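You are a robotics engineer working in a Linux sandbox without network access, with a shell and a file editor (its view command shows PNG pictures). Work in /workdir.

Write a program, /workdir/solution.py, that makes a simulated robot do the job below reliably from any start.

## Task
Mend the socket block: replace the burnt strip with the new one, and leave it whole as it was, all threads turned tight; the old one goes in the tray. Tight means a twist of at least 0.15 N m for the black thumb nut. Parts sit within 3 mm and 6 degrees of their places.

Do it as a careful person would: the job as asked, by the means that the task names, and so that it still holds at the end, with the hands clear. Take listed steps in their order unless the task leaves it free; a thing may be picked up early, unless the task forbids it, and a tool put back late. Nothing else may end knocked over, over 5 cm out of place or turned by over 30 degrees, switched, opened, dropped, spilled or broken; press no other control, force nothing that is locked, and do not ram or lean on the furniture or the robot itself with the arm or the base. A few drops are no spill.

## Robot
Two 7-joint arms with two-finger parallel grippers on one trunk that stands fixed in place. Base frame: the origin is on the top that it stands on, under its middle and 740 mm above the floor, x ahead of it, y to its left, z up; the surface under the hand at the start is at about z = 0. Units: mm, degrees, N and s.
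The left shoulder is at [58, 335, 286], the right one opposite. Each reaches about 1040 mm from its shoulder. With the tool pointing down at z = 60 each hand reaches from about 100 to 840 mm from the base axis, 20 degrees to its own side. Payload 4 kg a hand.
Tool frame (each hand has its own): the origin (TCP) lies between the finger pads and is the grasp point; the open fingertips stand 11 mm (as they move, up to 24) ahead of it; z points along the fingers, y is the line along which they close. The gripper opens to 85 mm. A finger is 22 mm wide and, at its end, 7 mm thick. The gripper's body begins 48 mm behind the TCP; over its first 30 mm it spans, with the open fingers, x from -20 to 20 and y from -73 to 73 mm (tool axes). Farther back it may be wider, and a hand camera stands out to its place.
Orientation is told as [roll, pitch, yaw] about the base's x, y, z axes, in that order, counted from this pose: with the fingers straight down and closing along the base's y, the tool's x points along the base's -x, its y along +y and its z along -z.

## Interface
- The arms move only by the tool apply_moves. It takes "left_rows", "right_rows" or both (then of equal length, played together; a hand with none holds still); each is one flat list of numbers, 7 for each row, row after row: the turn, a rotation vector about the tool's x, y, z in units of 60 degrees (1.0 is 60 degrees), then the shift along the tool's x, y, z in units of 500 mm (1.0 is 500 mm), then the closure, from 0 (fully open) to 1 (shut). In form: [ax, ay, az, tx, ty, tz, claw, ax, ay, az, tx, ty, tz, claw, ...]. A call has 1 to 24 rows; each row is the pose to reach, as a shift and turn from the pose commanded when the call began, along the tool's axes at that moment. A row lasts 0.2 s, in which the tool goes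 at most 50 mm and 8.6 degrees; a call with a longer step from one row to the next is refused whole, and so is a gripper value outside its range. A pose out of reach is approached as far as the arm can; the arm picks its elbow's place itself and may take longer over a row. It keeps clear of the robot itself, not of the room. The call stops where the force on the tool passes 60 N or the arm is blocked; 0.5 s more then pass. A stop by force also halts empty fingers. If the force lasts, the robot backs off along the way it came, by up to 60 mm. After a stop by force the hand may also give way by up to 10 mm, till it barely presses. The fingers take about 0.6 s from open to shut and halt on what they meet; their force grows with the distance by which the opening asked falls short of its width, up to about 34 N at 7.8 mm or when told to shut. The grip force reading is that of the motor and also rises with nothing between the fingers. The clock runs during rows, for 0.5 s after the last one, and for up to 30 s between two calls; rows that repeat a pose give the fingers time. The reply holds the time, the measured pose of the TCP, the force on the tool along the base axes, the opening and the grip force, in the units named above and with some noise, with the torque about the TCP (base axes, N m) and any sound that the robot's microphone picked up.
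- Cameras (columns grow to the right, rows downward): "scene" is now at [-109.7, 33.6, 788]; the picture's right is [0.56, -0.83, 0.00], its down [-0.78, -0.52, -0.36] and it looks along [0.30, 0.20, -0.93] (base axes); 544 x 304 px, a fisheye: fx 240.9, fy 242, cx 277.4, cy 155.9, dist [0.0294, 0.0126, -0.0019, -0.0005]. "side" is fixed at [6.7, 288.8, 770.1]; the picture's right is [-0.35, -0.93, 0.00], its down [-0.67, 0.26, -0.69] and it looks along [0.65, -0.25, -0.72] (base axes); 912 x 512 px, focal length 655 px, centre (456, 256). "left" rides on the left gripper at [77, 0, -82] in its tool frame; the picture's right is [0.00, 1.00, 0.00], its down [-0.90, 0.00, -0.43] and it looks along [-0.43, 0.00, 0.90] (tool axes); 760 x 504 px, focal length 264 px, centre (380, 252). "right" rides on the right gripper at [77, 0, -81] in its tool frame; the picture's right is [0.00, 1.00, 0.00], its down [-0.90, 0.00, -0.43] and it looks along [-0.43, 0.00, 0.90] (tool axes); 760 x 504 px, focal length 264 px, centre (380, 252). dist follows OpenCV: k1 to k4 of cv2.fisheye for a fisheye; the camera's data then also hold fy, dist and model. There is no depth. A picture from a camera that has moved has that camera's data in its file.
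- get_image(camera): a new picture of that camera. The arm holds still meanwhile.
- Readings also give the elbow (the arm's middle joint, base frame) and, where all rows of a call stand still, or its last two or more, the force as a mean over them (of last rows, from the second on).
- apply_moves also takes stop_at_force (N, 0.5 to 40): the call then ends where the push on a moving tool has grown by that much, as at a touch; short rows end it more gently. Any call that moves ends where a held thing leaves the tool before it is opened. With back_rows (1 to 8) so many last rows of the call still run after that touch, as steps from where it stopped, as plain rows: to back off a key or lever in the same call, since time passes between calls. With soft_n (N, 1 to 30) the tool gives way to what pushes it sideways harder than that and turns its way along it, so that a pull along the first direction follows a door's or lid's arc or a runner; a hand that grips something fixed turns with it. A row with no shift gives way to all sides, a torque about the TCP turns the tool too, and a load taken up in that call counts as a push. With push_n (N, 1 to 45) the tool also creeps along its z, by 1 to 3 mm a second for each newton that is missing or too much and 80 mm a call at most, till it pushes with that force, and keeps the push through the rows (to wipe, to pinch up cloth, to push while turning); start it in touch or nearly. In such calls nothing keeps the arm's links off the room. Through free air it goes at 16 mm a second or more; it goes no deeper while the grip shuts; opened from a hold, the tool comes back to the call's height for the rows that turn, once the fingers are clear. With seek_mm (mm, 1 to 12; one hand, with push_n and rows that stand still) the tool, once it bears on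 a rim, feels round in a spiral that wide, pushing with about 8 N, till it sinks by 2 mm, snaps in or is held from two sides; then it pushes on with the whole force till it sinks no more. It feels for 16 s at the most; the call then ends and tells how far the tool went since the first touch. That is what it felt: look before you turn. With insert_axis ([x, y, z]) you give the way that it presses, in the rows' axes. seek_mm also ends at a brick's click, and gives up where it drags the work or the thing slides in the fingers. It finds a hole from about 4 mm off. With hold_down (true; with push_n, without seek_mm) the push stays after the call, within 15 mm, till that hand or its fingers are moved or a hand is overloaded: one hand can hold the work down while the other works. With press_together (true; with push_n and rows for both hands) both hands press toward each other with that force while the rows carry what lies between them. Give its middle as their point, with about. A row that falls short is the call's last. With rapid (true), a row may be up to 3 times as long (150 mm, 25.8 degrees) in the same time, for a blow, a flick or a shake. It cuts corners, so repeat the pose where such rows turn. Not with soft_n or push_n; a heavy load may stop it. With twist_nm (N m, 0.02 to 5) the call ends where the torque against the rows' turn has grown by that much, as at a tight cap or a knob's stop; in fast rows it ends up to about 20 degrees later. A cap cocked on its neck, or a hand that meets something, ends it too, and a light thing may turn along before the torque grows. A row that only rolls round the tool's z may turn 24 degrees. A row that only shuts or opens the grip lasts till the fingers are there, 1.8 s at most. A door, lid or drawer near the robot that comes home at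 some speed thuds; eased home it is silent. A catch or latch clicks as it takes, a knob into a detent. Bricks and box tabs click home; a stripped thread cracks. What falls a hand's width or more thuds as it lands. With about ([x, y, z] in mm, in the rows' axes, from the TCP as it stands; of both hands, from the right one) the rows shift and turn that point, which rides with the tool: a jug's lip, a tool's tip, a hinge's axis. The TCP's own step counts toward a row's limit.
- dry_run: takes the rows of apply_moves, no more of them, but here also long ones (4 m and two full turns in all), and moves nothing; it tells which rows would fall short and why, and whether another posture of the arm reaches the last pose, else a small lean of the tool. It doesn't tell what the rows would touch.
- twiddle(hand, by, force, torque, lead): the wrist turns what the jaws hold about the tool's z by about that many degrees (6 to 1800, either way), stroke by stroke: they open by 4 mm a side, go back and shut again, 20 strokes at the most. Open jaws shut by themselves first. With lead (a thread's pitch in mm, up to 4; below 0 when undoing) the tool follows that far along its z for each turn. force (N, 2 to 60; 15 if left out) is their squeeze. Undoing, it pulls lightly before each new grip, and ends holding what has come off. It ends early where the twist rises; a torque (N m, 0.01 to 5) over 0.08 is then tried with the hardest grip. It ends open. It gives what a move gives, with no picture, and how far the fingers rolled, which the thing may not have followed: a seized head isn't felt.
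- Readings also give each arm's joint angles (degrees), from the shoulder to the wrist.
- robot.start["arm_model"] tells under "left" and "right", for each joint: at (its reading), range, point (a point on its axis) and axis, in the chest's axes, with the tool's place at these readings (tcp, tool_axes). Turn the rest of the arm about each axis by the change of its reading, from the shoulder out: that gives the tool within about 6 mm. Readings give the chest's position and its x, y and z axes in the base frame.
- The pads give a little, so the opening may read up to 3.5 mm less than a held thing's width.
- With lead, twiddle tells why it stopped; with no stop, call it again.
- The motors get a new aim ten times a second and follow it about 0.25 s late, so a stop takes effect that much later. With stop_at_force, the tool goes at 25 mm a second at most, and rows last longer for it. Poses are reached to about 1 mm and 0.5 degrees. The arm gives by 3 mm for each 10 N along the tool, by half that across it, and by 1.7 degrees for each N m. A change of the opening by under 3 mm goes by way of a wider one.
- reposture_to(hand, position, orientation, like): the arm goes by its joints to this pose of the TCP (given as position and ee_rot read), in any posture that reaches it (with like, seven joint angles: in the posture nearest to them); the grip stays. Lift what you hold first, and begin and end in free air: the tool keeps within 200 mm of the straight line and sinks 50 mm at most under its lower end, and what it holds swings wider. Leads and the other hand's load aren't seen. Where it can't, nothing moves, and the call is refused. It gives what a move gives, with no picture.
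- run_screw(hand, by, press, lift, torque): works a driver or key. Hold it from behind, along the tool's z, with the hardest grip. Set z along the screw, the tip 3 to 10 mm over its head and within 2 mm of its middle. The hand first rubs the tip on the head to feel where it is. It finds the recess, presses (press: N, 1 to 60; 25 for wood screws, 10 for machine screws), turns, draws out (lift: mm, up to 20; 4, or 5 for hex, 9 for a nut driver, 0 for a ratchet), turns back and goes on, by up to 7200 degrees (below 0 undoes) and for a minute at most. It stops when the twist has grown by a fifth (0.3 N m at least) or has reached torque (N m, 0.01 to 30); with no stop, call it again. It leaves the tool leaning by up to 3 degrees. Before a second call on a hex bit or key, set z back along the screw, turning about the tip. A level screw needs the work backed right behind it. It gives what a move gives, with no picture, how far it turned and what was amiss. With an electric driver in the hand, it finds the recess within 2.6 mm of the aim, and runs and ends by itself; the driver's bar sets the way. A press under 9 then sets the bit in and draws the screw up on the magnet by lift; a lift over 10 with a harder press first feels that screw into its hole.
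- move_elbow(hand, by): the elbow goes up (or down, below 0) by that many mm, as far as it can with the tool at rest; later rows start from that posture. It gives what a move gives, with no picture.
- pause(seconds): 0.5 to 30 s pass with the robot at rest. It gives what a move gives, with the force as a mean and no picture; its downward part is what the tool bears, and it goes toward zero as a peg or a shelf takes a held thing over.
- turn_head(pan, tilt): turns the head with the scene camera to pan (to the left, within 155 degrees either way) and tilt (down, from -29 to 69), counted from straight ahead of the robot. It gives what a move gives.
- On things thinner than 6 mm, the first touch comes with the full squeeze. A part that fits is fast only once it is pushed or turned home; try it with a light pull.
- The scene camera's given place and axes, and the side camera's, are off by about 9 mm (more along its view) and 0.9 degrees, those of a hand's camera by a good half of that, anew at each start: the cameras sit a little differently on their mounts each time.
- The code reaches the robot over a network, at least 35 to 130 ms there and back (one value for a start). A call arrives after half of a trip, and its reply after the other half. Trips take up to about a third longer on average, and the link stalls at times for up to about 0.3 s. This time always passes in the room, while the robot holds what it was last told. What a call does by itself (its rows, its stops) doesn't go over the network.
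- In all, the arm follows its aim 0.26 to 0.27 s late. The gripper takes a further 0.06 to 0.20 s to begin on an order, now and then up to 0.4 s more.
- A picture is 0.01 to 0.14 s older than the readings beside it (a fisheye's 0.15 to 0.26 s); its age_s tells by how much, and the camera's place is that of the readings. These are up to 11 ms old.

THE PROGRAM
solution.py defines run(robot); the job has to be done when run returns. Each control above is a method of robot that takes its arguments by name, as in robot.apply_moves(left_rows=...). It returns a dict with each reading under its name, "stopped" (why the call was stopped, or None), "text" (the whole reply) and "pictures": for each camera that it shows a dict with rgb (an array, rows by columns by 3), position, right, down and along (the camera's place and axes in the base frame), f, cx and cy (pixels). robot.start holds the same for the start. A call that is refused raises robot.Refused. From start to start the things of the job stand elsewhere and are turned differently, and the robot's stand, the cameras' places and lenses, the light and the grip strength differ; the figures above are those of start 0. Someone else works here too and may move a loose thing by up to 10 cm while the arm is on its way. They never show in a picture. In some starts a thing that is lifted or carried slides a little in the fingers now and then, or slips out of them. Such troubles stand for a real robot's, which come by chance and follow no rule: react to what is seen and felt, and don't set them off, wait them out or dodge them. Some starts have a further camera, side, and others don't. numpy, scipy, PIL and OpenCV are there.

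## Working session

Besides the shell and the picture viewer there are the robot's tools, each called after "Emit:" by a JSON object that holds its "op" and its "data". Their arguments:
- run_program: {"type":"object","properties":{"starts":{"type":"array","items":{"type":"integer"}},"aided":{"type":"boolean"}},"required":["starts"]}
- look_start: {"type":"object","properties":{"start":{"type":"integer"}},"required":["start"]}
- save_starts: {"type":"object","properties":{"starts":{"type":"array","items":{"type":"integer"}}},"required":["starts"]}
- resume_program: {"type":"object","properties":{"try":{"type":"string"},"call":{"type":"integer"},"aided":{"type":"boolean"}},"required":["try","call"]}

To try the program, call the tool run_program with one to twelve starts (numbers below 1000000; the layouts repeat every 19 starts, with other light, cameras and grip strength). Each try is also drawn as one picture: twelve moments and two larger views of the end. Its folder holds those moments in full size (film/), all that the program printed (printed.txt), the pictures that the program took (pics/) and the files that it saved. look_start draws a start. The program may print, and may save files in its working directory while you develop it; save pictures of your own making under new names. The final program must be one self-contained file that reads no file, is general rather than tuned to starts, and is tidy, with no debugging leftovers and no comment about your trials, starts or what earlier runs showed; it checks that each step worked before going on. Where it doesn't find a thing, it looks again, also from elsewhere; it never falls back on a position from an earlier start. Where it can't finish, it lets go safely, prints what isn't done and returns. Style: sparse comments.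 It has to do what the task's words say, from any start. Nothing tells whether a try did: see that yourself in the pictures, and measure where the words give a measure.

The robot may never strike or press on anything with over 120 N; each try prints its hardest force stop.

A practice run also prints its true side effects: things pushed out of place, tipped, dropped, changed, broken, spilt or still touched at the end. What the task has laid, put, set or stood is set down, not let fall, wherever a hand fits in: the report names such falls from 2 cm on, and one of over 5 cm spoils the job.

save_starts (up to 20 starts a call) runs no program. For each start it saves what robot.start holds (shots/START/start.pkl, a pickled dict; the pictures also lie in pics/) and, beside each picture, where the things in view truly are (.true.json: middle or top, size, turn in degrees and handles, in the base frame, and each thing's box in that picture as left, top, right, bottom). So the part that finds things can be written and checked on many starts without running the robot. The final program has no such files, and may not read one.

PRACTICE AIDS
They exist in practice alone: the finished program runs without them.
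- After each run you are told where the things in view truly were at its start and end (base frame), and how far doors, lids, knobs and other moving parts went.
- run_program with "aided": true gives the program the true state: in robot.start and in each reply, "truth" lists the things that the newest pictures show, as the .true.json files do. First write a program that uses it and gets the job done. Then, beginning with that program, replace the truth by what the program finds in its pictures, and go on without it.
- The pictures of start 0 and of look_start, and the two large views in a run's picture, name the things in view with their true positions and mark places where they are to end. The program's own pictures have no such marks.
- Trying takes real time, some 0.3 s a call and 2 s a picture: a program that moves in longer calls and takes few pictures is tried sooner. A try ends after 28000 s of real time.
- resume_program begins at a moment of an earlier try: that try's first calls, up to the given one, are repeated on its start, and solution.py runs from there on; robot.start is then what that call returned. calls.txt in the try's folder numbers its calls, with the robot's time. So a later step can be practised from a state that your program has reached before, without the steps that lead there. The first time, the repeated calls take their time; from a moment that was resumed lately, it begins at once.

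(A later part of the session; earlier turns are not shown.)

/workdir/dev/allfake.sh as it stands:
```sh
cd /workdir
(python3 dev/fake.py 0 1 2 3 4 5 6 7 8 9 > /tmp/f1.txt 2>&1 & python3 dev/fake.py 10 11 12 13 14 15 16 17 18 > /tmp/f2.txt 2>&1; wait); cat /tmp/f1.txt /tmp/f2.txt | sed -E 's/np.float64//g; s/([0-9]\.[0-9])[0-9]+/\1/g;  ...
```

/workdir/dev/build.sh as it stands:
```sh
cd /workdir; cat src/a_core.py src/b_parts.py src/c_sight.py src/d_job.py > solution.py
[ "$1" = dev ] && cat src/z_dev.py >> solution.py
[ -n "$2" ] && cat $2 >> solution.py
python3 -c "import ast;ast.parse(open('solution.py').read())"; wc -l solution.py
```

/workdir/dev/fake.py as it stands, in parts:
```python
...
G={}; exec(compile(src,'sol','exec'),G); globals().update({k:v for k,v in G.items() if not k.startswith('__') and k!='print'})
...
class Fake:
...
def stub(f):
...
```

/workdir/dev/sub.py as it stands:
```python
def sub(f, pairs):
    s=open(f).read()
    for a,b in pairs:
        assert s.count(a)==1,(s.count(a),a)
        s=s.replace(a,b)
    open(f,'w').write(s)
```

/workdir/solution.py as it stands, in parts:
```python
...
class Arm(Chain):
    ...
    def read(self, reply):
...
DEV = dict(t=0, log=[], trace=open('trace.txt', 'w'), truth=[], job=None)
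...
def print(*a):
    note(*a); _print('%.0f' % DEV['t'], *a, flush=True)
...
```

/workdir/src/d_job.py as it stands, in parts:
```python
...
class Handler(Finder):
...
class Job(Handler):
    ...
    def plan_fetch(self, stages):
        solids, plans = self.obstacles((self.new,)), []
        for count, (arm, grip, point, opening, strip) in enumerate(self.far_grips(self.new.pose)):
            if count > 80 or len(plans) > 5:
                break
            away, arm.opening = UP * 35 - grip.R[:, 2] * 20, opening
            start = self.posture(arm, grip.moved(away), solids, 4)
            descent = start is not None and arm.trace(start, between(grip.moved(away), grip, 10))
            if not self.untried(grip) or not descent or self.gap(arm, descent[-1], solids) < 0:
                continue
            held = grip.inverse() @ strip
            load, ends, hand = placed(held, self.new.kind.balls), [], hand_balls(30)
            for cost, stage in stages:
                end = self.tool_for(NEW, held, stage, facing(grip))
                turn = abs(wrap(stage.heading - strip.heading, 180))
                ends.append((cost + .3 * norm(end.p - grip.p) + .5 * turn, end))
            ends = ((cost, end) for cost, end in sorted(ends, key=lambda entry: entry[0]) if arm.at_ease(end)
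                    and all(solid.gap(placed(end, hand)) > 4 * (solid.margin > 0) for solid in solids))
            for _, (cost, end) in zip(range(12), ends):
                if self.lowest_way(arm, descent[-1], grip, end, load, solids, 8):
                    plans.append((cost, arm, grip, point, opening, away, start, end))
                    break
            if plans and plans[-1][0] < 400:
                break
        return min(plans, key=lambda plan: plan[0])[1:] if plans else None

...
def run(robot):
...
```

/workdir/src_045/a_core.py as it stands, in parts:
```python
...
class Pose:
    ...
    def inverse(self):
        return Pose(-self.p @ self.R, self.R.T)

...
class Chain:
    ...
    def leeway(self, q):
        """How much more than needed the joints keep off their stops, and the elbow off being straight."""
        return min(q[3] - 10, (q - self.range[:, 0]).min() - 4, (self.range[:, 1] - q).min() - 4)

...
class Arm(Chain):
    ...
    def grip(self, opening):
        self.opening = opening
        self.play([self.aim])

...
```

```bash
cd /workdir; export OPENBLAS_NUM_THREADS=1; bash dev/build.sh; awk 'length>120{print FILENAME": "FNR}' solution.py; python3 -m pyflakes solution.py 2>&1 | head; python3 - <<'E'
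import ast,re,collections
s=open('/workdir/solution.py').read()
t=ast.parse(s)
names=[n.name for n in ast.walk(t) if isinstance(n,(ast.FunctionDef,ast.ClassDef))]
names+= [x.id for n in t.body if isinstance(n,ast.Assign) for tg in n.targets for x in ast.walk(tg) if isinstance(x,ast.Name)]
for n in set(names):
    if len(re.findall(r'\b'+n+r'\b',s))<2: print('unused',n)
attrs=set(re.findall(r'self\.(\w+)',s))
for a in attrs:
    if len(re.findall(r'\.'+a+r'\b',s))<2: print('attr once',a)
E
time bash dev/allfake.sh
```

```text
1920 solution.py
python3.13: No module named pyflakes
unused __matmul__
unused run
attr once rescue
attr once plan_hold
attr once touch_down
attr once stages
attr once detour
attr once lay_out
attr once find_block
attr once plan_rescue
attr once discard_strip
attr once screw_on
attr once look_round
attr once glimpses
attr once hold_block
attr once check_hold
attr once measure
attr once fit_nut
attr once remove_outlet
attr once awkward_grips
attr once move_strip
attr once floor
attr once far_grips
attr once tighten
attr once share_work
attr once perches
attr once exits
0 ----- ok sim 1020 s, swings 3, pics 75, calls 625, cpu 22
1 ----- ok sim 1011 s, swings 2, pics 75, calls 616, cpu 9
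2 ----- ok sim 850 s, swings 0, pics 72, calls 532, cpu 7
3 ----- ok sim 919 s, swings 4, pics 75, calls 561, cpu 9
4 ----- ok sim 1018 s, swings 3, pics 75, calls 621, cpu 10
5 ----- ok sim 1005 s, swings 0, pics 75, calls 613, cpu 9
6 ----- ok sim 1013 s, swings 2, pics 75, calls 618, cpu 9
7 ----- ok sim 935 s, swings 7, pics 75, calls 564, cpu 9
8 ----- ok sim 1032 s, swings 5, pics 75, calls 623, cpu 9
9 ----- Setback: there is no way to carry the new strip. ok sim 1065 s, swings 2, pics 81, calls 638, cpu 14
10 ----- ok sim 1010 s, swings 1, pics 75, calls 617, cpu 9
11 ----- ok sim 871 s, swings 6, pics 72, calls 545, cpu 7
12 ----- ok sim 1011 s, swings 2, pics 75, calls 619, cpu 9
13 ----- ok sim 1020 s, swings 3, pics 75, calls 617, cpu 11
14 ----- ok sim 983 s, swings 2, pics 72, calls 601, cpu 7
15 ----- ok sim 1048 s, swings 7, pics 75, calls 639, cpu 11
16 ----- ok sim 1035 s, swings 4, pics 75, calls 621, cpu 10
17 ----- ok sim 853 s, swings 0, pics 72, calls 534, cpu 8
18 ----- ok sim 854 s, swings 2, pics 72, calls 537, cpu 7
real	1m48.276s
user	3m5.995s
sys	0m0.814s
```

```bash
cd /workdir; cat src/c_sight.py
```

```text
# ---------------------------------------------------------------- seeing

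# Which of a thing's own three shifts and three turns a fit may change.
LYING, LEVELLED, TILTED, FREE, SUNK = [0, 1, 5], [0, 1, 2, 5], [0, 1, 2, 4, 5], [0, 1, 2, 3, 4, 5], [1, 2]


def ramp(value, low, high):
    return np.clip((value - low) / (high - low), 0, 1)


def finger_hulls(width):
    tip, half = tip_ahead(width), width / 2
    pad = [(x, half + y, tip - z) for x in (-11, 11) for y, z in ((0, 0), (7.5, 0), (0, 38), (14, 38))]
    links = [(x, half + y, tip - z) for x in (-18, 18) for y, z in ((0, 38), (20, 40), (28, 52))]
    links += [(x, y, z) for x in (-20, 20) for y, z in ((0, -85), (46 + width / 4, -58), (45, -100))]
    return [np.array(hull) * (1, side, 1) for hull in (pad, links) for side in (-1, 1)] + [box(44, 70, -55, -100)]


class Shot:
    """A picture and its camera. Colours are counted from that of the wood in it."""

    def __init__(self, picture):
        self.given = Pose(picture['position'], np.array([picture[axis] for axis in ('right', 'down', 'along')]).T)
        self.camera = self.given
        self.focal = np.array([picture['f'], picture.get('fy', picture['f'])])
        self.centre = np.array([picture['cx'], picture['cy']]) - .5
        self.fisheye = picture['dist'] if picture.get('model') == 'fisheye' else None
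        rgb = np.float32(picture['rgb']) + 4
        sample = np.log(rgb[::4, ::4].reshape(-1, 3))
        sample = sample[sample[:, 1] > np.log(40)]
        tint, wood = sample - sample[:, 1:2], np.array([.14, 0, -.3])
        for within in (.16, .1, .08):
            near = norm(tint - wood) < within
            wood = np.median(tint[near], axis=0)
        self.rgb = rgb / np.float32(np.exp(wood + np.median(sample[near, 1])))
        self.seen, self.maps = np.ones(rgb.shape[:2], bool), {}

    def colour(self, name):
        if name not in self.maps:
            r, g, b = np.moveaxis(self.rgb, 2, 0)

            def pin():
                around = cv2.morphologyEx(self.rgb, cv2.MORPH_CLOSE, np.ones((21, 21)))
                return (ramp(1 - g / around[..., 1], .1, .6) * ramp(around[..., 1], .75, .9)
                        * ramp(around[..., 2] / around[..., 0], 1.15, 1.3) * ramp(b / r, 1.05, 1.2))
            self.maps[name] = {
                'red': lambda: ramp(r / g, 1.2, 2.2) * ramp(b / g, .7, .95),
                'brass': lambda: ramp(b / g, .85, .55) * ramp(r / g, 1.8, 1.3),
                'orange': lambda: ramp(r - g, .08, .22) * ramp(b / g, 1.25, 1.1),
                'grey': lambda: ramp(b / r, 1.08, 1.35),
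                'paper': lambda: ramp(b / r, 1.08, 1.3) * ramp(g, .9, 1.15),
                'white': lambda: ramp(b / r, 1.08, 1.3) * ramp(g, 1.1, 1.4),
                'slate': lambda: ramp(b / r, 1.1, 1.45) * ramp(g, .12, .26) * ramp(g, .9, .7),
                'black': lambda: ramp(2.5 * r - 1.5 * b, .6, .25) * ramp(g, .9, .65),
                'scorched': lambda: ramp(b / r, 1.25, .95) * ramp(r, .65, .5),
                'charred': lambda: ramp(g, .52, .38),
                'wood': lambda: ramp(np.hypot(np.log(r / g), np.log(b / g)), .24, .16) * ramp(g, .45, .6),
                'light': lambda: g, 'pin': pin}[name]()
        return self.maps[name]

    def pixels(self, points):
        local = self.camera.local(points)
        if self.fisheye is None:
            return local[..., :2] / np.maximum(local[..., 2:], 1e-3) * self.focal + self.centre
        out = norm(local[..., :2])[..., None] + 1e-9
        angle = np.arctan2(out, local[..., 2:])
        bent = angle * np.polyval([*self.fisheye[::-1], 1], angle ** 2)
        return local[..., :2] / out * bent * self.focal + self.centre

    def around(self, corners, margin, stride=1):
        """The pixels, as columns and rows, of the box around these points."""
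        pixels, size = self.pixels(corners), self.seen.shape[::-1]
        low, high = (np.clip(end, 0, size).astype(int) for end in (pixels.min(0) - margin, pixels.max(0) + margin))
        return np.mgrid[low[0]:high[0]:stride, low[1]:high[1]:stride].reshape(2, -1).T

    def depth(self, pieces, pose, pixels):
        """How many pixels deep inside the outline of the pieces each pixel lies."""
        rays, depth = (pixels - self.centre) / self.focal, np.full(len(pixels), -99.)
        for corners, solid in pieces:
            planes = ConvexHull(np.vstack([self.camera.local(pose.at(corners)), np.zeros(3)])).equations
            sides = planes[np.abs(planes[:, 3]) < 1e-6]
            sides = sides / norm(sides[:, :2])[:, None] * self.focal[0]
            outside = (sides[:, :2] @ rays.T + sides[:, 2:3]).max(0)
            depth = np.maximum(depth, -outside) if solid else np.minimum(depth, outside)
        return depth

    def hide(self, corners, pose, margin=2):
        pixels = self.around(pose.at(corners), margin)
        column, row = pixels[self.depth([(corners, 1)], pose, pixels) > -margin].T
        self.seen[row, column] = False

    def sample(self, colour, points):
        """The colour's strength at these points of the room, and whether they are in view."""
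        pixels = np.float32(self.pixels(points).clip(-9, 9999))
        return [cv2.remap(np.float32(image), pixels, None, cv2.INTER_LINEAR)
                for image in (self.colour(colour) * self.seen, self.seen)]


def fit(looks, shots, pose, ways, blurs=(3., 1.5, .7)):
    """Moves the pose till the looks cover their colours in the shots."""
    def moved(x):
        change = np.zeros(6)
        change[ways] = x
        return pose @ Pose(change[:3], spin(change[3:]))
    x = np.zeros(len(ways))
    for blur in blurs:
        bands = []
        for look, shot in product(looks, shots):
            pixels = shot.around(moved(x).at(look.corners), 4 * blur, 1 + int(blur / 1.4))
            pixels = pixels[np.abs(shot.depth(look.pieces, moved(x), pixels)) < 2.5 * blur + 1]
            pixels = pixels[shot.seen[pixels[:, 1], pixels[:, 0]]]
            image = cv2.GaussianBlur(shot.colour(look.colour), (0, 0), blur)
            bands.append((look, shot, pixels, image[pixels[:, 1], pixels[:, 0]]))

        def misfit(x):
            return np.concatenate([expit(shot.depth(look.pieces, moved(x), pixels) / (.6 * blur + .15)) - seen
                                   for look, shot, pixels, seen in bands] + [.05 * x])
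        x = least_squares(misfit, x, bounds=(-50, 50), loss='soft_l1', f_scale=.25, x_scale='jac', ftol=1e-4,
                          max_nfev=10).x
    return moved(x)


def compared(look, shots, pose):
    """For the pixels in view in and around the look: how deep inside they lie, and the strength of its colour."""
    samples = []
    for shot in shots:
        pixels = shot.around(pose.at(look.corners), 5)
        depth = shot.depth(look.pieces, pose, pixels)
        near = shot.seen[pixels[:, 1], pixels[:, 0]] & (depth > -4)
        samples.append((depth[near], shot.colour(look.colour)[pixels[near, 1], pixels[near, 0]]))
    return np.hstack(samples)


def agreement(look, shots, pose):
    """How well, from 0 to 1, the look and its border match the colour, and what share of it is in view."""
    depth, image = compared(look, shots, pose)
    both = np.array([expit(depth / .4), image])
    inside, border = (2 * a @ b / max(a @ a + b @ b, 1) for a, b in (both, 1 - both[:, depth < 4]))
    spread = pose.at(np.linspace(look.corners.min(0), look.corners.max(0), 20)[None])
    return min(inside, border + .15), max(shot.sample(look.colour, spread)[1].mean() for shot in shots)


def explained(look, shots, pose):
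    """How much of its colour the look accounts for, less what it claims in vain."""
    depth, image = compared(look, shots, pose)
    return np.sum(image[depth > 0] - .4)


def plan(look, heading, step, border):
    """The look as it shows from straight above, less a border that has to be free of its colour."""
    size = int((norm(look.corners[:, :2]).max() + border) / step) + 2
    image = np.zeros((2 * size + 1, 2 * size + 1), np.uint8)
    for corners, solid in look.pieces:
        points = np.int32((flat(np.zeros(3), heading).at(corners)[:, :2] / step + size) * 16)
        cv2.fillConvexPoly(image, cv2.convexHull(points), solid, shift=4)
    zone = cv2.dilate(image, cv2.getStructuringElement(cv2.MORPH_ELLIPSE, (2 * round(border / step) + 1,) * 2))
    return np.float32(image / image.sum() - (zone - image) / min(image.sum(), (zone - image).sum()))


def overhead(colour, shots, points):
    """The colour's strength at a grid of points, as a mean over the shots that show them."""
    strength, seen = np.sum([shot.sample(colour, points) for shot in shots], axis=0)
    return strength / np.maximum(seen, 1)


def square(radius, step):
    line = np.arange(-radius, radius + step, step)
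    return np.dstack([*np.meshgrid(line, line), np.zeros((len(line), len(line)))])


def sightings(looks, shots, middle, radius, step, count=4, period=180):
    """The likeliest level poses for the looks within the radius, the best first."""
    reach, border = max(norm(look.corners[:, :2]).max() for look in looks), 3 * step
    offsets = square(radius + reach + border, step)
    maps = [overhead(look.colour, shots, middle + offsets + UP * look.corners[:, 2].max()) for look in looks]
    best, turn = np.full(maps[0].shape, -9.), np.zeros(maps[0].shape)
    for heading in np.arange(0, period, np.degrees(2.5 * step / reach)):
        score = np.mean([cv2.filter2D(image, -1, plan(look, heading, step, border), borderType=cv2.BORDER_CONSTANT)
                         for look, image in zip(looks, maps)], axis=0)
        best, turn = np.maximum(best, score), np.where(score > best, heading, turn)
    best[norm(offsets) > radius] = -9
    for _ in range(count):
        at = np.unravel_index(best.argmax(), best.shape)
        if best[at] > .1:
            yield flat(middle + offsets[at], turn[at])
        best[norm(offsets - offsets[at]) < 12 * step] = -9


def confirm(kind, shots, guess, ways=LYING):
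    """The thing's pose next to the guess, and how surely it is there."""
    marks = kind.showing(guess)
    # Strips and cover look much alike one outlet further along.
    fits = {u: fit(marks, shots, guess @ Pose(AHEAD * u), ways) for u in (OUTLETS if kind.long and kind.held else [0])}
    pose = fits[max(fits, key=lambda u: explained(marks[0], shots, fits[u]) * (.97 if u else 1))]
    match, shown = agreement(marks[0], shots, pose)
    return pose, match * ramp(shown, .3, .6)


def find(kind, shots, near, radius, others=(), ways=LYING):
    """The pose of such a thing within the radius, on the same level and none of the others; or None."""
    pose, sure = confirm(kind, shots, near, ways)
    if sure > .78 and norm((pose.p - near.p)[:2]) < 6:
        return pose
    found = []
    for guess in sightings(kind.looks, shots, near.p, radius, kind.step):
        if not kind.among(guess, others):
            guess = flat(guess.p, near.heading + wrap(guess.heading - near.heading, kind.period))
            pose, sure = confirm(kind, shots, guess, ways)
            if sure > .7 and pose.p[2] > -25:
                found.append((sure - norm(pose.p - near.p) / 3000, pose))
    return max(found, key=lambda entry: entry[0])[1] if found else None


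def find_tipped(kind, shots, near, radius, others, least=.75):
    """The pose of such a thing that lies tipped over within the radius of the point; or None."""
    found = []
    for turn, marks in kind.tipped:
        lie = Pose(np.zeros(3), spin(turn))
        lie = lie.moved(-kind.foot(lie))
        # A bare outline is tried both ways round, has to match much better than marks do, and counts for less.
        bare = marks[0] in (KNOB, FLANK)
        guesses = sightings([look.placed(lie) for look in marks], shots[:1], near, radius, kind.step, period=360)
        for guess, about in product(guesses, (0, 180) if bare else (0,)):
            if not kind.among(guess, others):
                pose = fit(marks, shots, fit(marks, shots[:1], guess.turned(about) @ lie, FREE, (5., 2.5)), FREE)
                match, shown = agreement(marks[0], shots, pose)
                if (match > (.93 if bare else least) and shown > .6 and abs(pose.tilt - norm(turn)) < 32
                        and norm(kind.foot(pose) - guess.p) < 40 and not kind.among(pose, others)):
                    support = sum(agreement(look, shots, pose)[0] > .85 for look in marks[1:])
                    found.append((match + .03 * support - bare, pose if pose.tilt > 6 else flat(pose.p, pose.heading)))
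    return max(found, key=lambda entry: entry[0])[1] if found else None


def collar_up(shots, nut):
    """Whether what seems a nut's top is its underside, where the collar shades the ring around it."""
    ring = spin(np.outer(range(0, 360, 15), UP))[None, :, 0]
    inner, outer = (np.median(overhead('light', shots, nut.at(ring * radius + UP * 15))) for radius in (5.8, 9.6))
    return outer < .92 * inner


def rough_blocks(shots):
    """Where the block may be, going by its orange cover and white outlets; each points away from the robot."""
    looks = [SHELL.repeated([UP * BASE_TOP]), Look('paper', *FACE.repeated(SEATS).pieces)]
    for pose in sightings(looks, shots, AHEAD * 300, 900, 4., 2):
        yield flat(pose.p, bearing(pose.p) + wrap(pose.heading - bearing(pose.p), 180))


def find_leaflet(shots, block):
    """The standing leaflet's pose, going by the edge of its front on the table; or None."""
    edge = [Look(colour, (box(420, 36, 0) + ACROSS * v, 1)) for colour, v in (('paper', -18), ('wood', 18))]
    found = []
    for foot in sightings(edge, shots, block.p, 600, 6., period=360):
        pose = fit([LEAFLET], shots, foot @ Pose(-ACROSS * 96), LYING, (8., 4., 2.))
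        if overhead('wood', shots, pose.at([[(-230, 70, 0), (230, 70, 0)]])).max() > .4:
            found.append((agreement(LEAFLET, shots, pose)[0], pose))
    sure, pose = max(found, key=lambda entry: entry[0], default=(0, None))
    return pose if sure > .7 else None


def bare_wood(shots, block):
    """A test of whether the shots show nothing but wood at given points."""
    radius, step = 500, 2.
    points = block.at(square(radius, step) + UP * BOARD_TOP / 2)
    wood = np.max([shot.sample('wood', points)[0] for shot in shots], axis=0)
    wood = cv2.medianBlur(np.uint8(wood > .5), 5)

    def bare(points):
        column, row = ((block.local(points)[:, :2] + radius) / step).astype(int).clip(0, len(wood) - 1).T
        return wood[row, column] > 0
    return bare


class Eyes:
    def __init__(self, rig):
        self.rig, self.leaflet = rig, None
        self.first = {name: Shot(picture) for name, picture in rig.robot.start['pictures'].items()}
        self.mounts = {arm: Pose(np.zeros(3)) for arm in rig.arms}
        for arm in rig.arms:
            self.prepare(self.first[arm.side], arm)

    def picture(self, camera):
        return Shot(self.rig.ask('get_image', camera=camera)['pictures'][camera])

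    def shoot(self, arm):
        self.rig.call('pause', seconds=.5)
        return self.prepare(self.picture(arm.side), arm)

    def prepare(self, shot, arm):
        shot.camera = shot.given @ self.mounts[arm]
        for corners in finger_hulls(arm.width):
            shot.hide(corners, arm.pose)
        if self.leaflet is not None:
            shot.hide(LEAFLET.corners, self.leaflet, 6)
        return shot

    def calibrate(self, arm, shots, block):
        """Works out how the camera sits on its hand, and where the block is, from the outlets' pin holes."""
        pins, marks = np.array([(0, -8, 18), (0, 8, 18)]), []
        for shot, seat in product(shots, SEATS):
            outlet = find(OUTLET, [shot], block @ flat(seat), 25, ways=LEVELLED)
            if outlet is not None:
                marks.append((shot, pins + seat, shot.pixels(outlet.at(pins))))
        if len(marks) < 10:
            raise Setback('the outlets do not show well enough')

        def misfit(x):
            for shot in shots:
                shot.camera = shot.given @ Pose(x[:3], spin(x[3:6]))
            pose = block @ flat(x[6:9], x[9])
            misses = [(shot.pixels(pose.at(points)) - pixels).ravel() for shot, points, pixels in marks]
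            return np.concatenate([*misses, [.5 * x[8]]])
        x = least_squares(misfit, np.zeros(10), loss='soft_l1', f_scale=.3).x
        if np.median(np.abs(misfit(x))) > .5:
            raise Setback('the views of the block do not agree')
        self.mounts[arm] = Pose(x[:3], spin(x[3:6]))
        return block @ flat(x[6:9], x[9])
```

```bash
cd /workdir; export OPENBLAS_NUM_THREADS=1; cat dev/fake.py | head -150; python3 dev/fake.py 9 | cut -c1-200
```

```text
"""Kinematic stand-in for the robot: checks the planning on all layouts without the simulator."""
import sys,pickle,json,glob,time,types,os
import numpy as np
os.chdir('/tmp')
src=''.join(open(f'/workdir/src/{f}.py').read() for f in ('a_core','b_parts','c_sight','d_job','z_dev'))
G={}; exec(compile(src,'sol','exec'),G); globals().update({k:v for k,v in G.items() if not k.startswith('__') and k!='print'})
def truth(s):
    seen={}
    for f in glob.glob(f'/workdir/shots/{s}/pics/*.true.json'):
        for t in json.load(open(f))['things']:
            if 'centre' in t: seen[(t['name'],tuple(t['centre']))]=t
    T=list(seen.values())
    if not any('block leaflet' in t['name'] for t in T): T.append(dict(name='socket block leaflet',centre=[700,-285,133],size=[420,193,265],yaw=180,foot_top_z=[0,265]))
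    return T
def tpose(t,hint,z=None):
    return flat([*t['centre'][:2],t['foot_top_z'][0] if z is None else z],hint+wrap(t['yaw']-hint,180))
class Fake:
    class Refused(Exception): pass
    def __init__(s,n):
        s.start=pickle.load(open(f'/workdir/shots/{n}/start.pkl','rb')); s.T=truth(n)
        s.C={k:Chain(s.start,k) for k in ('left','right')}; s.q={k:np.array(s.start[k+'_joint angles']) for k in s.C}
        s.w={k:85. for k in s.C}; s.t=0; s.swings=0; s.cmd={}; s.pics=0; s.calls=0; s.tq=0
    def named(s,name): return [t for t in s.T if name in t['name']][0]
    def reply(s,stopped=None):
        r=dict(stopped=stopped,t=s.t,text=''); s.calls+=1
        for k,C in s.C.items():
            P=C.forward(s.q[k])[0]
            r.update({k+'_position':P.p,k+'_ee_rot':Rotation.from_matrix(P.R@LEVEL).as_euler('xyz',degrees=True),k+'_joint angles':s.q[k],k+'_gripper_width':s.w[k],k+'_finger_force':0,k+'_wrist_force':[0,0,0],k+'_wrist_torque':[0,0,.4*(s.w[k]<30)]})
        return r
    def pause(s,seconds): s.t+=seconds; return s.reply()
    def apply_moves(s,left_rows=None,right_rows=None,**kw):
        k='left' if left_rows else 'right'; rows=np.array(left_rows or right_rows).reshape(-1,7); C=s.C[k]; P=C.forward(s.q[k])[0]
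        way=[P@Pose(r[3:6]*500,spin(r[:3]*60)) for r in rows]; stopped=None
        fr=sys._getframe(1); names=[]; loc={}
        while fr: names.append(fr.f_code.co_name); loc={**fr.f_locals,**loc}; fr=fr.f_back
        if 'stop_at_force' in kw:
            up=None
            if 'hold_block' in names and loc['u'] not in STUDS: up=5
            elif 'press_outlets' in names: up=8
            elif 'touch_down' in names or 'put_in' in names:
                fr=sys._getframe(1)
                while fr.f_code.co_name not in ('touch_down','put_in'): fr=fr.f_back
                d=fr.f_locals['end'].p[2]-way[-1].p[2]; up=d if d>0 else None
            if up: way=[way[-1].moved(UP*up)]; stopped='touch'
        if 'twist_nm' in kw and loc['left']<.3: way=way[:1]; stopped='twist'
        prev=P
        for p in way:
            if not stopped:
                rv=rotvec(prev.R.T@p.R); assert norm(p.p-prev.p)<50.5 and (norm(rv)<8.7 or (norm(rv[:2])<1 and norm(rv)<24)),(names[:6],rv,p.p-prev.p)
            qs=C.trace(s.q[k],between(prev,p,20,8))
            if qs is None: print('   !! cannot follow',names[2:7],s.q[k]); break
            s.t+=max(.2,np.abs(qs[-1]-s.q[k]).max()/55); s.q[k]=qs[-1]; prev=p
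        s.t+=.65
        w=85*(1-rows[-1,6])
        if w<1 and s.cmd.get(k,85)>1: w=loc['part'].kind.held if 'close_on' in names else 25 if 'regrip' in names else 6 if loc.get('u') in STUDS else 0
        elif w<1: w=s.w[k]
        s.w[k]=w; s.cmd[k]=85*(1-rows[-1,6])
        return s.reply(stopped)
    def reposture_to(s,hand,position,orientation,like):
        s.t+=2+np.abs(s.q[hand]-like).max()/40; s.q[hand]=np.array(like); s.swings+=1; return s.reply()
class FakeShot(Shot):
    def __init__(s): s.given=s.camera=Pose([0,0,0])
    def hide(s,*a): pass
def stub(f):
    t=f.named('block cover'); B=tpose(t,bearing(t['centre']),0)
    def shoot(e,arm): f.pics+=1; return FakeShot()
    Eyes.shoot=shoot; Eyes.calibrate=lambda e,arm,shots,block:B
    def bare(points): l=B.local(points); return (l[...,1]<330)&(l[...,1]>-240)
    G.update(rough_blocks=lambda shots:[B],find=lambda kind,shots,near,*a,**k:near,confirm=lambda kind,shots,guess,ways=0:(guess,1.),
             collar_up=lambda *a:False,explained=lambda *a:0,find_tipped=lambda *a:None,find_leaflet=lambda *a:tpose(f.named('block leaflet'),B.heading,0),bare_wood=lambda *a:bare,
             sightings=lambda looks,*a:[tpose(f.named('tray' if looks is TRAY.looks else 'new strip'),B.heading)])
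    Handler.check_hold=lambda s,arm:s.eyes.shoot(arm)
if __name__=='__main__':
    verbose='-v' in sys.argv; note0=G['note']
    G['print']=print; G['note']=lambda *a: print(*a) if verbose or a[0].strip() in ('fetch',) else None
    for n in [int(a) for a in sys.argv[1:] if a!='-v']:
        f=Fake(n); stub(f); t=time.time(); print(n,'-----')
        run(f)
        print('sim %.0f s, swings %d, pics %d, calls %d, cpu %.0f'%(f.t,f.swings,f.pics,f.calls,time.time()-t))
9 -----
  fetch right [910.3  19.1  36.2] 43.0 lean 52.99999999999999 48.55880937064809 to [639.6 -24.1  36.2]
Setback: there is no way to carry the new strip.
  fetch right [895.3 -11.7  37.7] 43.0 lean 45.00000000000001 48.55880937064809 to [646.6 -33.   37.7]
The socket block is mended and the burnt strip is in the tray.
sim 1065 s, swings 2, pics 81, calls 638, cpu 15
```

```bash
cd /workdir; cat dev/stress.py; nproc
```

```text
from fake import *
def one(n,seed):
    rng=np.random.default_rng(seed*100+n); f=Fake(n); stub(f); log=[]
    t=f.named('block cover'); B0=tpose(t,bearing(t['centre']),0)
    blobs=[(rng.uniform(-300,300),rng.uniform(90,330),rng.uniform(5,25)) for _ in range(rng.integers(0,5))]; edge=rng.uniform(285,330)
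    def bare(points):
        l=B0.local(points); ok=(l[...,1]<edge)&(l[...,1]>-240)&~((np.abs(l[...,0]+135)<80)&(np.abs(l[...,1]-35)<48))
        for u,v,r in blobs: ok&=norm(l[...,:2]-(u,v))>r
        return ok
    G['bare_wood']=lambda *a:bare
    def pr(*a):
        e=sys.exc_info()[1]; import traceback
        where='<'.join([fr.name for fr in traceback.extract_tb(e.__traceback__) if fr.name not in ('wrapped','attempt')][::-1][:5]) if e and 'Setback' in a[0] and 'awkw' not in a[0] and 'slip' not in a[0] else ''
        log.append(' '.join(map(str,a))+where)
    G['print']=pr; G['note']=lambda *a:None
    def settle(job,part,pose):
        pts=pose.at(part.kind.balls[:,:3]); ins=board_inset(job.block,pts)
        z=BOARD_TOP if np.median(ins)>0 else 0 if ins.max()<-4 else None
        if z is None or job.block.local(pts)[:,1].max()>edge: return None
        pose=flat((*pose.p[:2],z),pose.heading)
        return pose if all(s.gap(placed(pose,part.kind.balls))>0 for s in job.obstacles(('table','board',part))) else None
    def confirmed(job,part,shot,within):
        if sys._getframe(1).f_code.co_name=='reach_for' and not job.on_block(part) and rng.random()<PM and moves[0]<2:
            for _ in range(20):
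                pose=settle(job,part,part.pose.moved(spin(UP*rng.uniform(0,360))[0]*rng.uniform(50,100)).turned(rng.normal(0,3)))
                if pose:
                    log.append('[moved %s %s]'%(part.kind.name,job.block.local(pose.p).round())); part.pose=pose; moves[0]+=1; return None
        return part.pose
    def carry(job,arm,end):
        if rng.random()<PS and moves[1]<2:
            way=job.lowest_way(arm,arm.q,arm.pose,end,placed(job.held,job.load.kind.balls),job.obstacles())
            if way:
                way=through(way,10,5); k=rng.integers(len(way)); part=job.load; job.load=None; pose=settle(job,part,way[k]@job.held); job.load=part
                if pose:
                    for p in way[:k+1]: arm.go(p)
                    job.let_go(arm); part.pose=pose; part.steady=False; moves[1]+=1; log.append('[slip %s %s]'%(part.kind.name,job.block.local(pose.p).round())); raise Setback('slip')
        return _carry(job,arm,end)
    moves=[0,0]; Finder.confirmed=confirmed; Handler.carry=carry
    t0=time.time()
    try: run(f)
    except Exception as e:
        import traceback; log.append('CRASH '+traceback.format_exc()[-200:].replace('\n',' '))
    out=[]
    for l in log:
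        l=l.replace('Setback: ','').replace('The socket block is mended and the burnt strip is in the tray.','OK')
        if 'no longer where' in l or l=='slip.': continue
        if out and out[-1].rstrip('+')==l[:120]: out[-1]+='+'
        else: out.append(l[:120] if 'CRASH' not in l else l)
    print(n,seed,'cpu %.0f'%(time.time()-t0),' '.join(out),flush=True)
_carry=Handler.carry; PM,PS=.2,.12
if __name__=='__main__':
    for seed in map(int,sys.argv[1].split(',')):
        for n in ([int(a) for a in sys.argv[2:]] or range(19)): one(n,seed)
2
```

```bash
cd /workdir; export OPENBLAS_NUM_THREADS=1; cat > dev/q9.py <<'E'
from fake import *
f=Fake(int(sys.argv[1])); stub(f)
G['print']=print; G['note']=lambda *a:None
lw=Handler.lowest_way
def lowest_way(job,arm,q,start,end,load,solids,jump=12):
    r=lw(job,arm,q,start,end,load,solids,jump)
    who=sys._getframe(1).f_code.co_name
    if job.new.pose and (who=='carry' and job.load is job.new or who=='plan_fetch' and r):
        print(who,arm.side,'q',q.round(),'op',round(arm.opening),'w',round(arm.width),'start',start.p.round(1),'end',end.p.round(1),'ok' if r else None, len(r or []))
        if not r:
            tr=arm.trace; ps=job.passes
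            def trace(q,way):
                p=tr(q,way); print('   trace',None if not p else (np.abs(np.diff(p,axis=0)).max().round(1), min(arm.leeway(x) for x in p).round(1))); return p
            def passes(*a,**k):
                o=ps(*a,**k); print('   passes',o); return o
            arm.trace=trace; job.passes=passes; lw(job,arm,q,start,end,load,solids,jump); del arm.trace, job.passes
    return r
Handler.lowest_way=lowest_way
run(f)
E
python3 dev/q9.py 9
```

```text
plan_fetch right q [ 15.  79.   1.  38. -61.  26.  75.] op 49 w 85 start [910.3  19.1  36.2] end [639.6 -24.1  36.2] ok 20
carry right q [ 15.  79.   1.  38. -61.  26.  75.] op 0 w 12 start [910.3  19.1  36.2] end [639.6 -24.1  36.2] None 0
   trace (np.float64(16.2), np.float64(28.2))
   trace (np.float64(13.0), np.float64(28.2))
   trace (np.float64(13.7), np.float64(28.3))
   trace (np.float64(13.2), np.float64(28.3))
   trace (np.float64(13.1), np.float64(28.3))
   trace (np.float64(12.7), np.float64(28.2))
   trace (np.float64(15.4), np.float64(28.3))
   trace (np.float64(12.8), np.float64(28.3))
   trace (np.float64(12.6), np.float64(28.3))
Setback: there is no way to carry the new strip.
plan_fetch right q [ 14.  76.  -0.  38. -41.  31.  58.] op 49 w 40 start [895.3 -11.7  37.7] end [646.6 -33.   37.7] ok 6
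carry right q [ 17.  76.   9.  38. -53.  34.  62.] op 0 w 12 start [895.3 -11.7  37.7] end [646.6 -33.   37.7] ok 6
carry left q [ 27.  71. -13.  34.  13.  76. -50.] op 0 w 12 start [661.1 -29.   42.2] end [620.   84.   50.2] ok 7
The socket block is mended and the burnt strip is in the tray.
```

```bash
cd /workdir; export OPENBLAS_NUM_THREADS=1; python3 - <<'E'
import sys; sys.path.insert(0,'dev')
from sub import sub
sub('src/d_job.py',[
("""            held = grip.inverse() @ strip
""","""            held, arm.opening = grip.inverse() @ strip, self.new.kind.held
"""),
])
E
python3 dev/q9.py 9; bash dev/allfake.sh | grep -v -- "----- ok"
```

```text
plan_fetch right q [ 14.  76.  -0.  38. -41.  31.  58.] op 12 w 85 start [895.3 -11.7  37.7] end [646.6 -33.   37.7] ok 6
carry right q [ 14.  76.  -0.  38. -41.  32.  58.] op 0 w 12 start [895.3 -11.7  37.7] end [646.6 -33.   37.7] ok 6
carry left q [ 28.  71. -11.  34.  11.  76. -49.] op 0 w 12 start [661.2 -29.   42.2] end [620.   84.   50.2] ok 7
The socket block is mended and the burnt strip is in the tray.
```

```bash
cd /workdir/dev; export OPENBLAS_NUM_THREADS=1; (timeout 560 python3 stress.py 21,22 > /tmp/s1.txt 2>&1 & timeout 560 python3 stress.py 23,24 > /tmp/s2.txt 2>&1; wait); cat /tmp/s1.txt /tmp/s2.txt | wc -l; cat /tmp/s1.txt /tmp/s2.txt | grep -v "OK$" | cut -c1-600; echo; cat /tmp/s1.txt /tmp/s2.txt | sed -E 's/\[(moved|slip) [a-z ]*\[[^]]*\]\]//g' | grep -vE "cpu [0-9]+ +OK$" | cut -c1-260; cd ..; bash dev/build.sh
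```

```text
56
   !! cannot follow ['call', 'play', 'play', 'go', 'shift'] [26.  75.6 -5.8 11.8  5.6 92.6 62.9]
0 24 cpu 250 [moved new strip [365. -70.  10.]] the hand can not get at the new strip.drag<fetch_strip<lay_out+++++++ Stopped: a step failed every time. Not done: bring the new strip within reach; take off the far thumb nut; take off the 

0 21 cpu 22 the left arm has no room for a pose.travel<remove_outlet  the outlet lay awkwardly.  OK
2 21 cpu 12   the outlet lay awkwardly. OK
3 21 cpu 14 the left arm has no room for a pose.travel<remove_outlet  OK
4 21 cpu 16 the left arm has no clear way.detour<travel<remove_outlet  OK
5 21 cpu 18 the left arm has no clear way.detour<travel<remove_outlet OK
7 21 cpu 18  the outlet lay awkwardly.  OK
8 21 cpu 19    the outlet lay awkwardly. OK
   !! cannot follow ['call', 'play', 'play', 'go', 'shift'] [26.  75.6 -5.8 11.8  5.6 92.6 62.9]
9 21 cpu 30    the thumb nut lay awkwardly.  OK
11 21 cpu 13 the left arm has no room for a pose.travel<remove_outlet  the outlet lay awkwardly. OK
12 21 cpu 14   the outlet lay awkwardly. OK
14 21 cpu 11   the outlet lay awkwardly. OK
17 21 cpu 12  the outlet lay awkwardly. OK
0 22 cpu 29   the outlet lay awkwardly.  the outlet lay awkwardly.  OK
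2 22 cpu 12   the outlet lay awkwardly.  OK
3 22 cpu 14  the outlet lay awkwardly.  OK
4 22 cpu 16 the left arm has no clear way.detour<travel<remove_outlet    OK
7 22 cpu 26  there is no way to carry the outlet.carry<carry<set_down<park<remove_outlet the outlet lay awkwardly.  the outlet lay awkwardly. OK
9 22 cpu 24  the thumb nut lay awkwardly.  OK
10 22 cpu 24    the outlet lay awkwardly. there is no way to carry the outlet.carry<carry<set_down<park<remove_outlet the outlet lay awkwardly.  OK
12 22 cpu 17   the outlet lay awkwardly.  OK
13 22 cpu 18   the outlet lay awkwardly.  the outlet lay awkwardly.  OK
11 23 cpu 15  the outlet lay awkwardly.  the outlet lay awkwardly. OK
13 23 cpu 23  the thumb nut lay awkwardly.   OK
0 24 cpu 250  the hand can not get at the new strip.drag<fetch_strip<lay_out+++++++ Stopped: a step failed every time. Not done: bring the new strip within reach; take off the far thumb nut; take off the 
1920 solution.py
```

```bash
cd /workdir; export OPENBLAS_NUM_THREADS=1; wc -l solution.py; grep -c "DEV" solution.py; sed -i "s#open(f'/workdir/src/{f}.py')#open(f'/workdir/{os.environ.get(\"SRC\",\"src\")}/{f}.py')#" dev/fake.py; cd dev; SRC=src_030 timeout 500 python3 stress.py 24 0 | cut -c1-400
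```

```text
1920 solution.py
0
0 24 cpu 178 [moved new strip [365. -70.  10.]] neither hand can get at the new strip.fetch_strip<lay_out+++++++ Stopped: a step failed every time. Not done: bring the new strip within reach; take off the far thumb nut; take off the 
```

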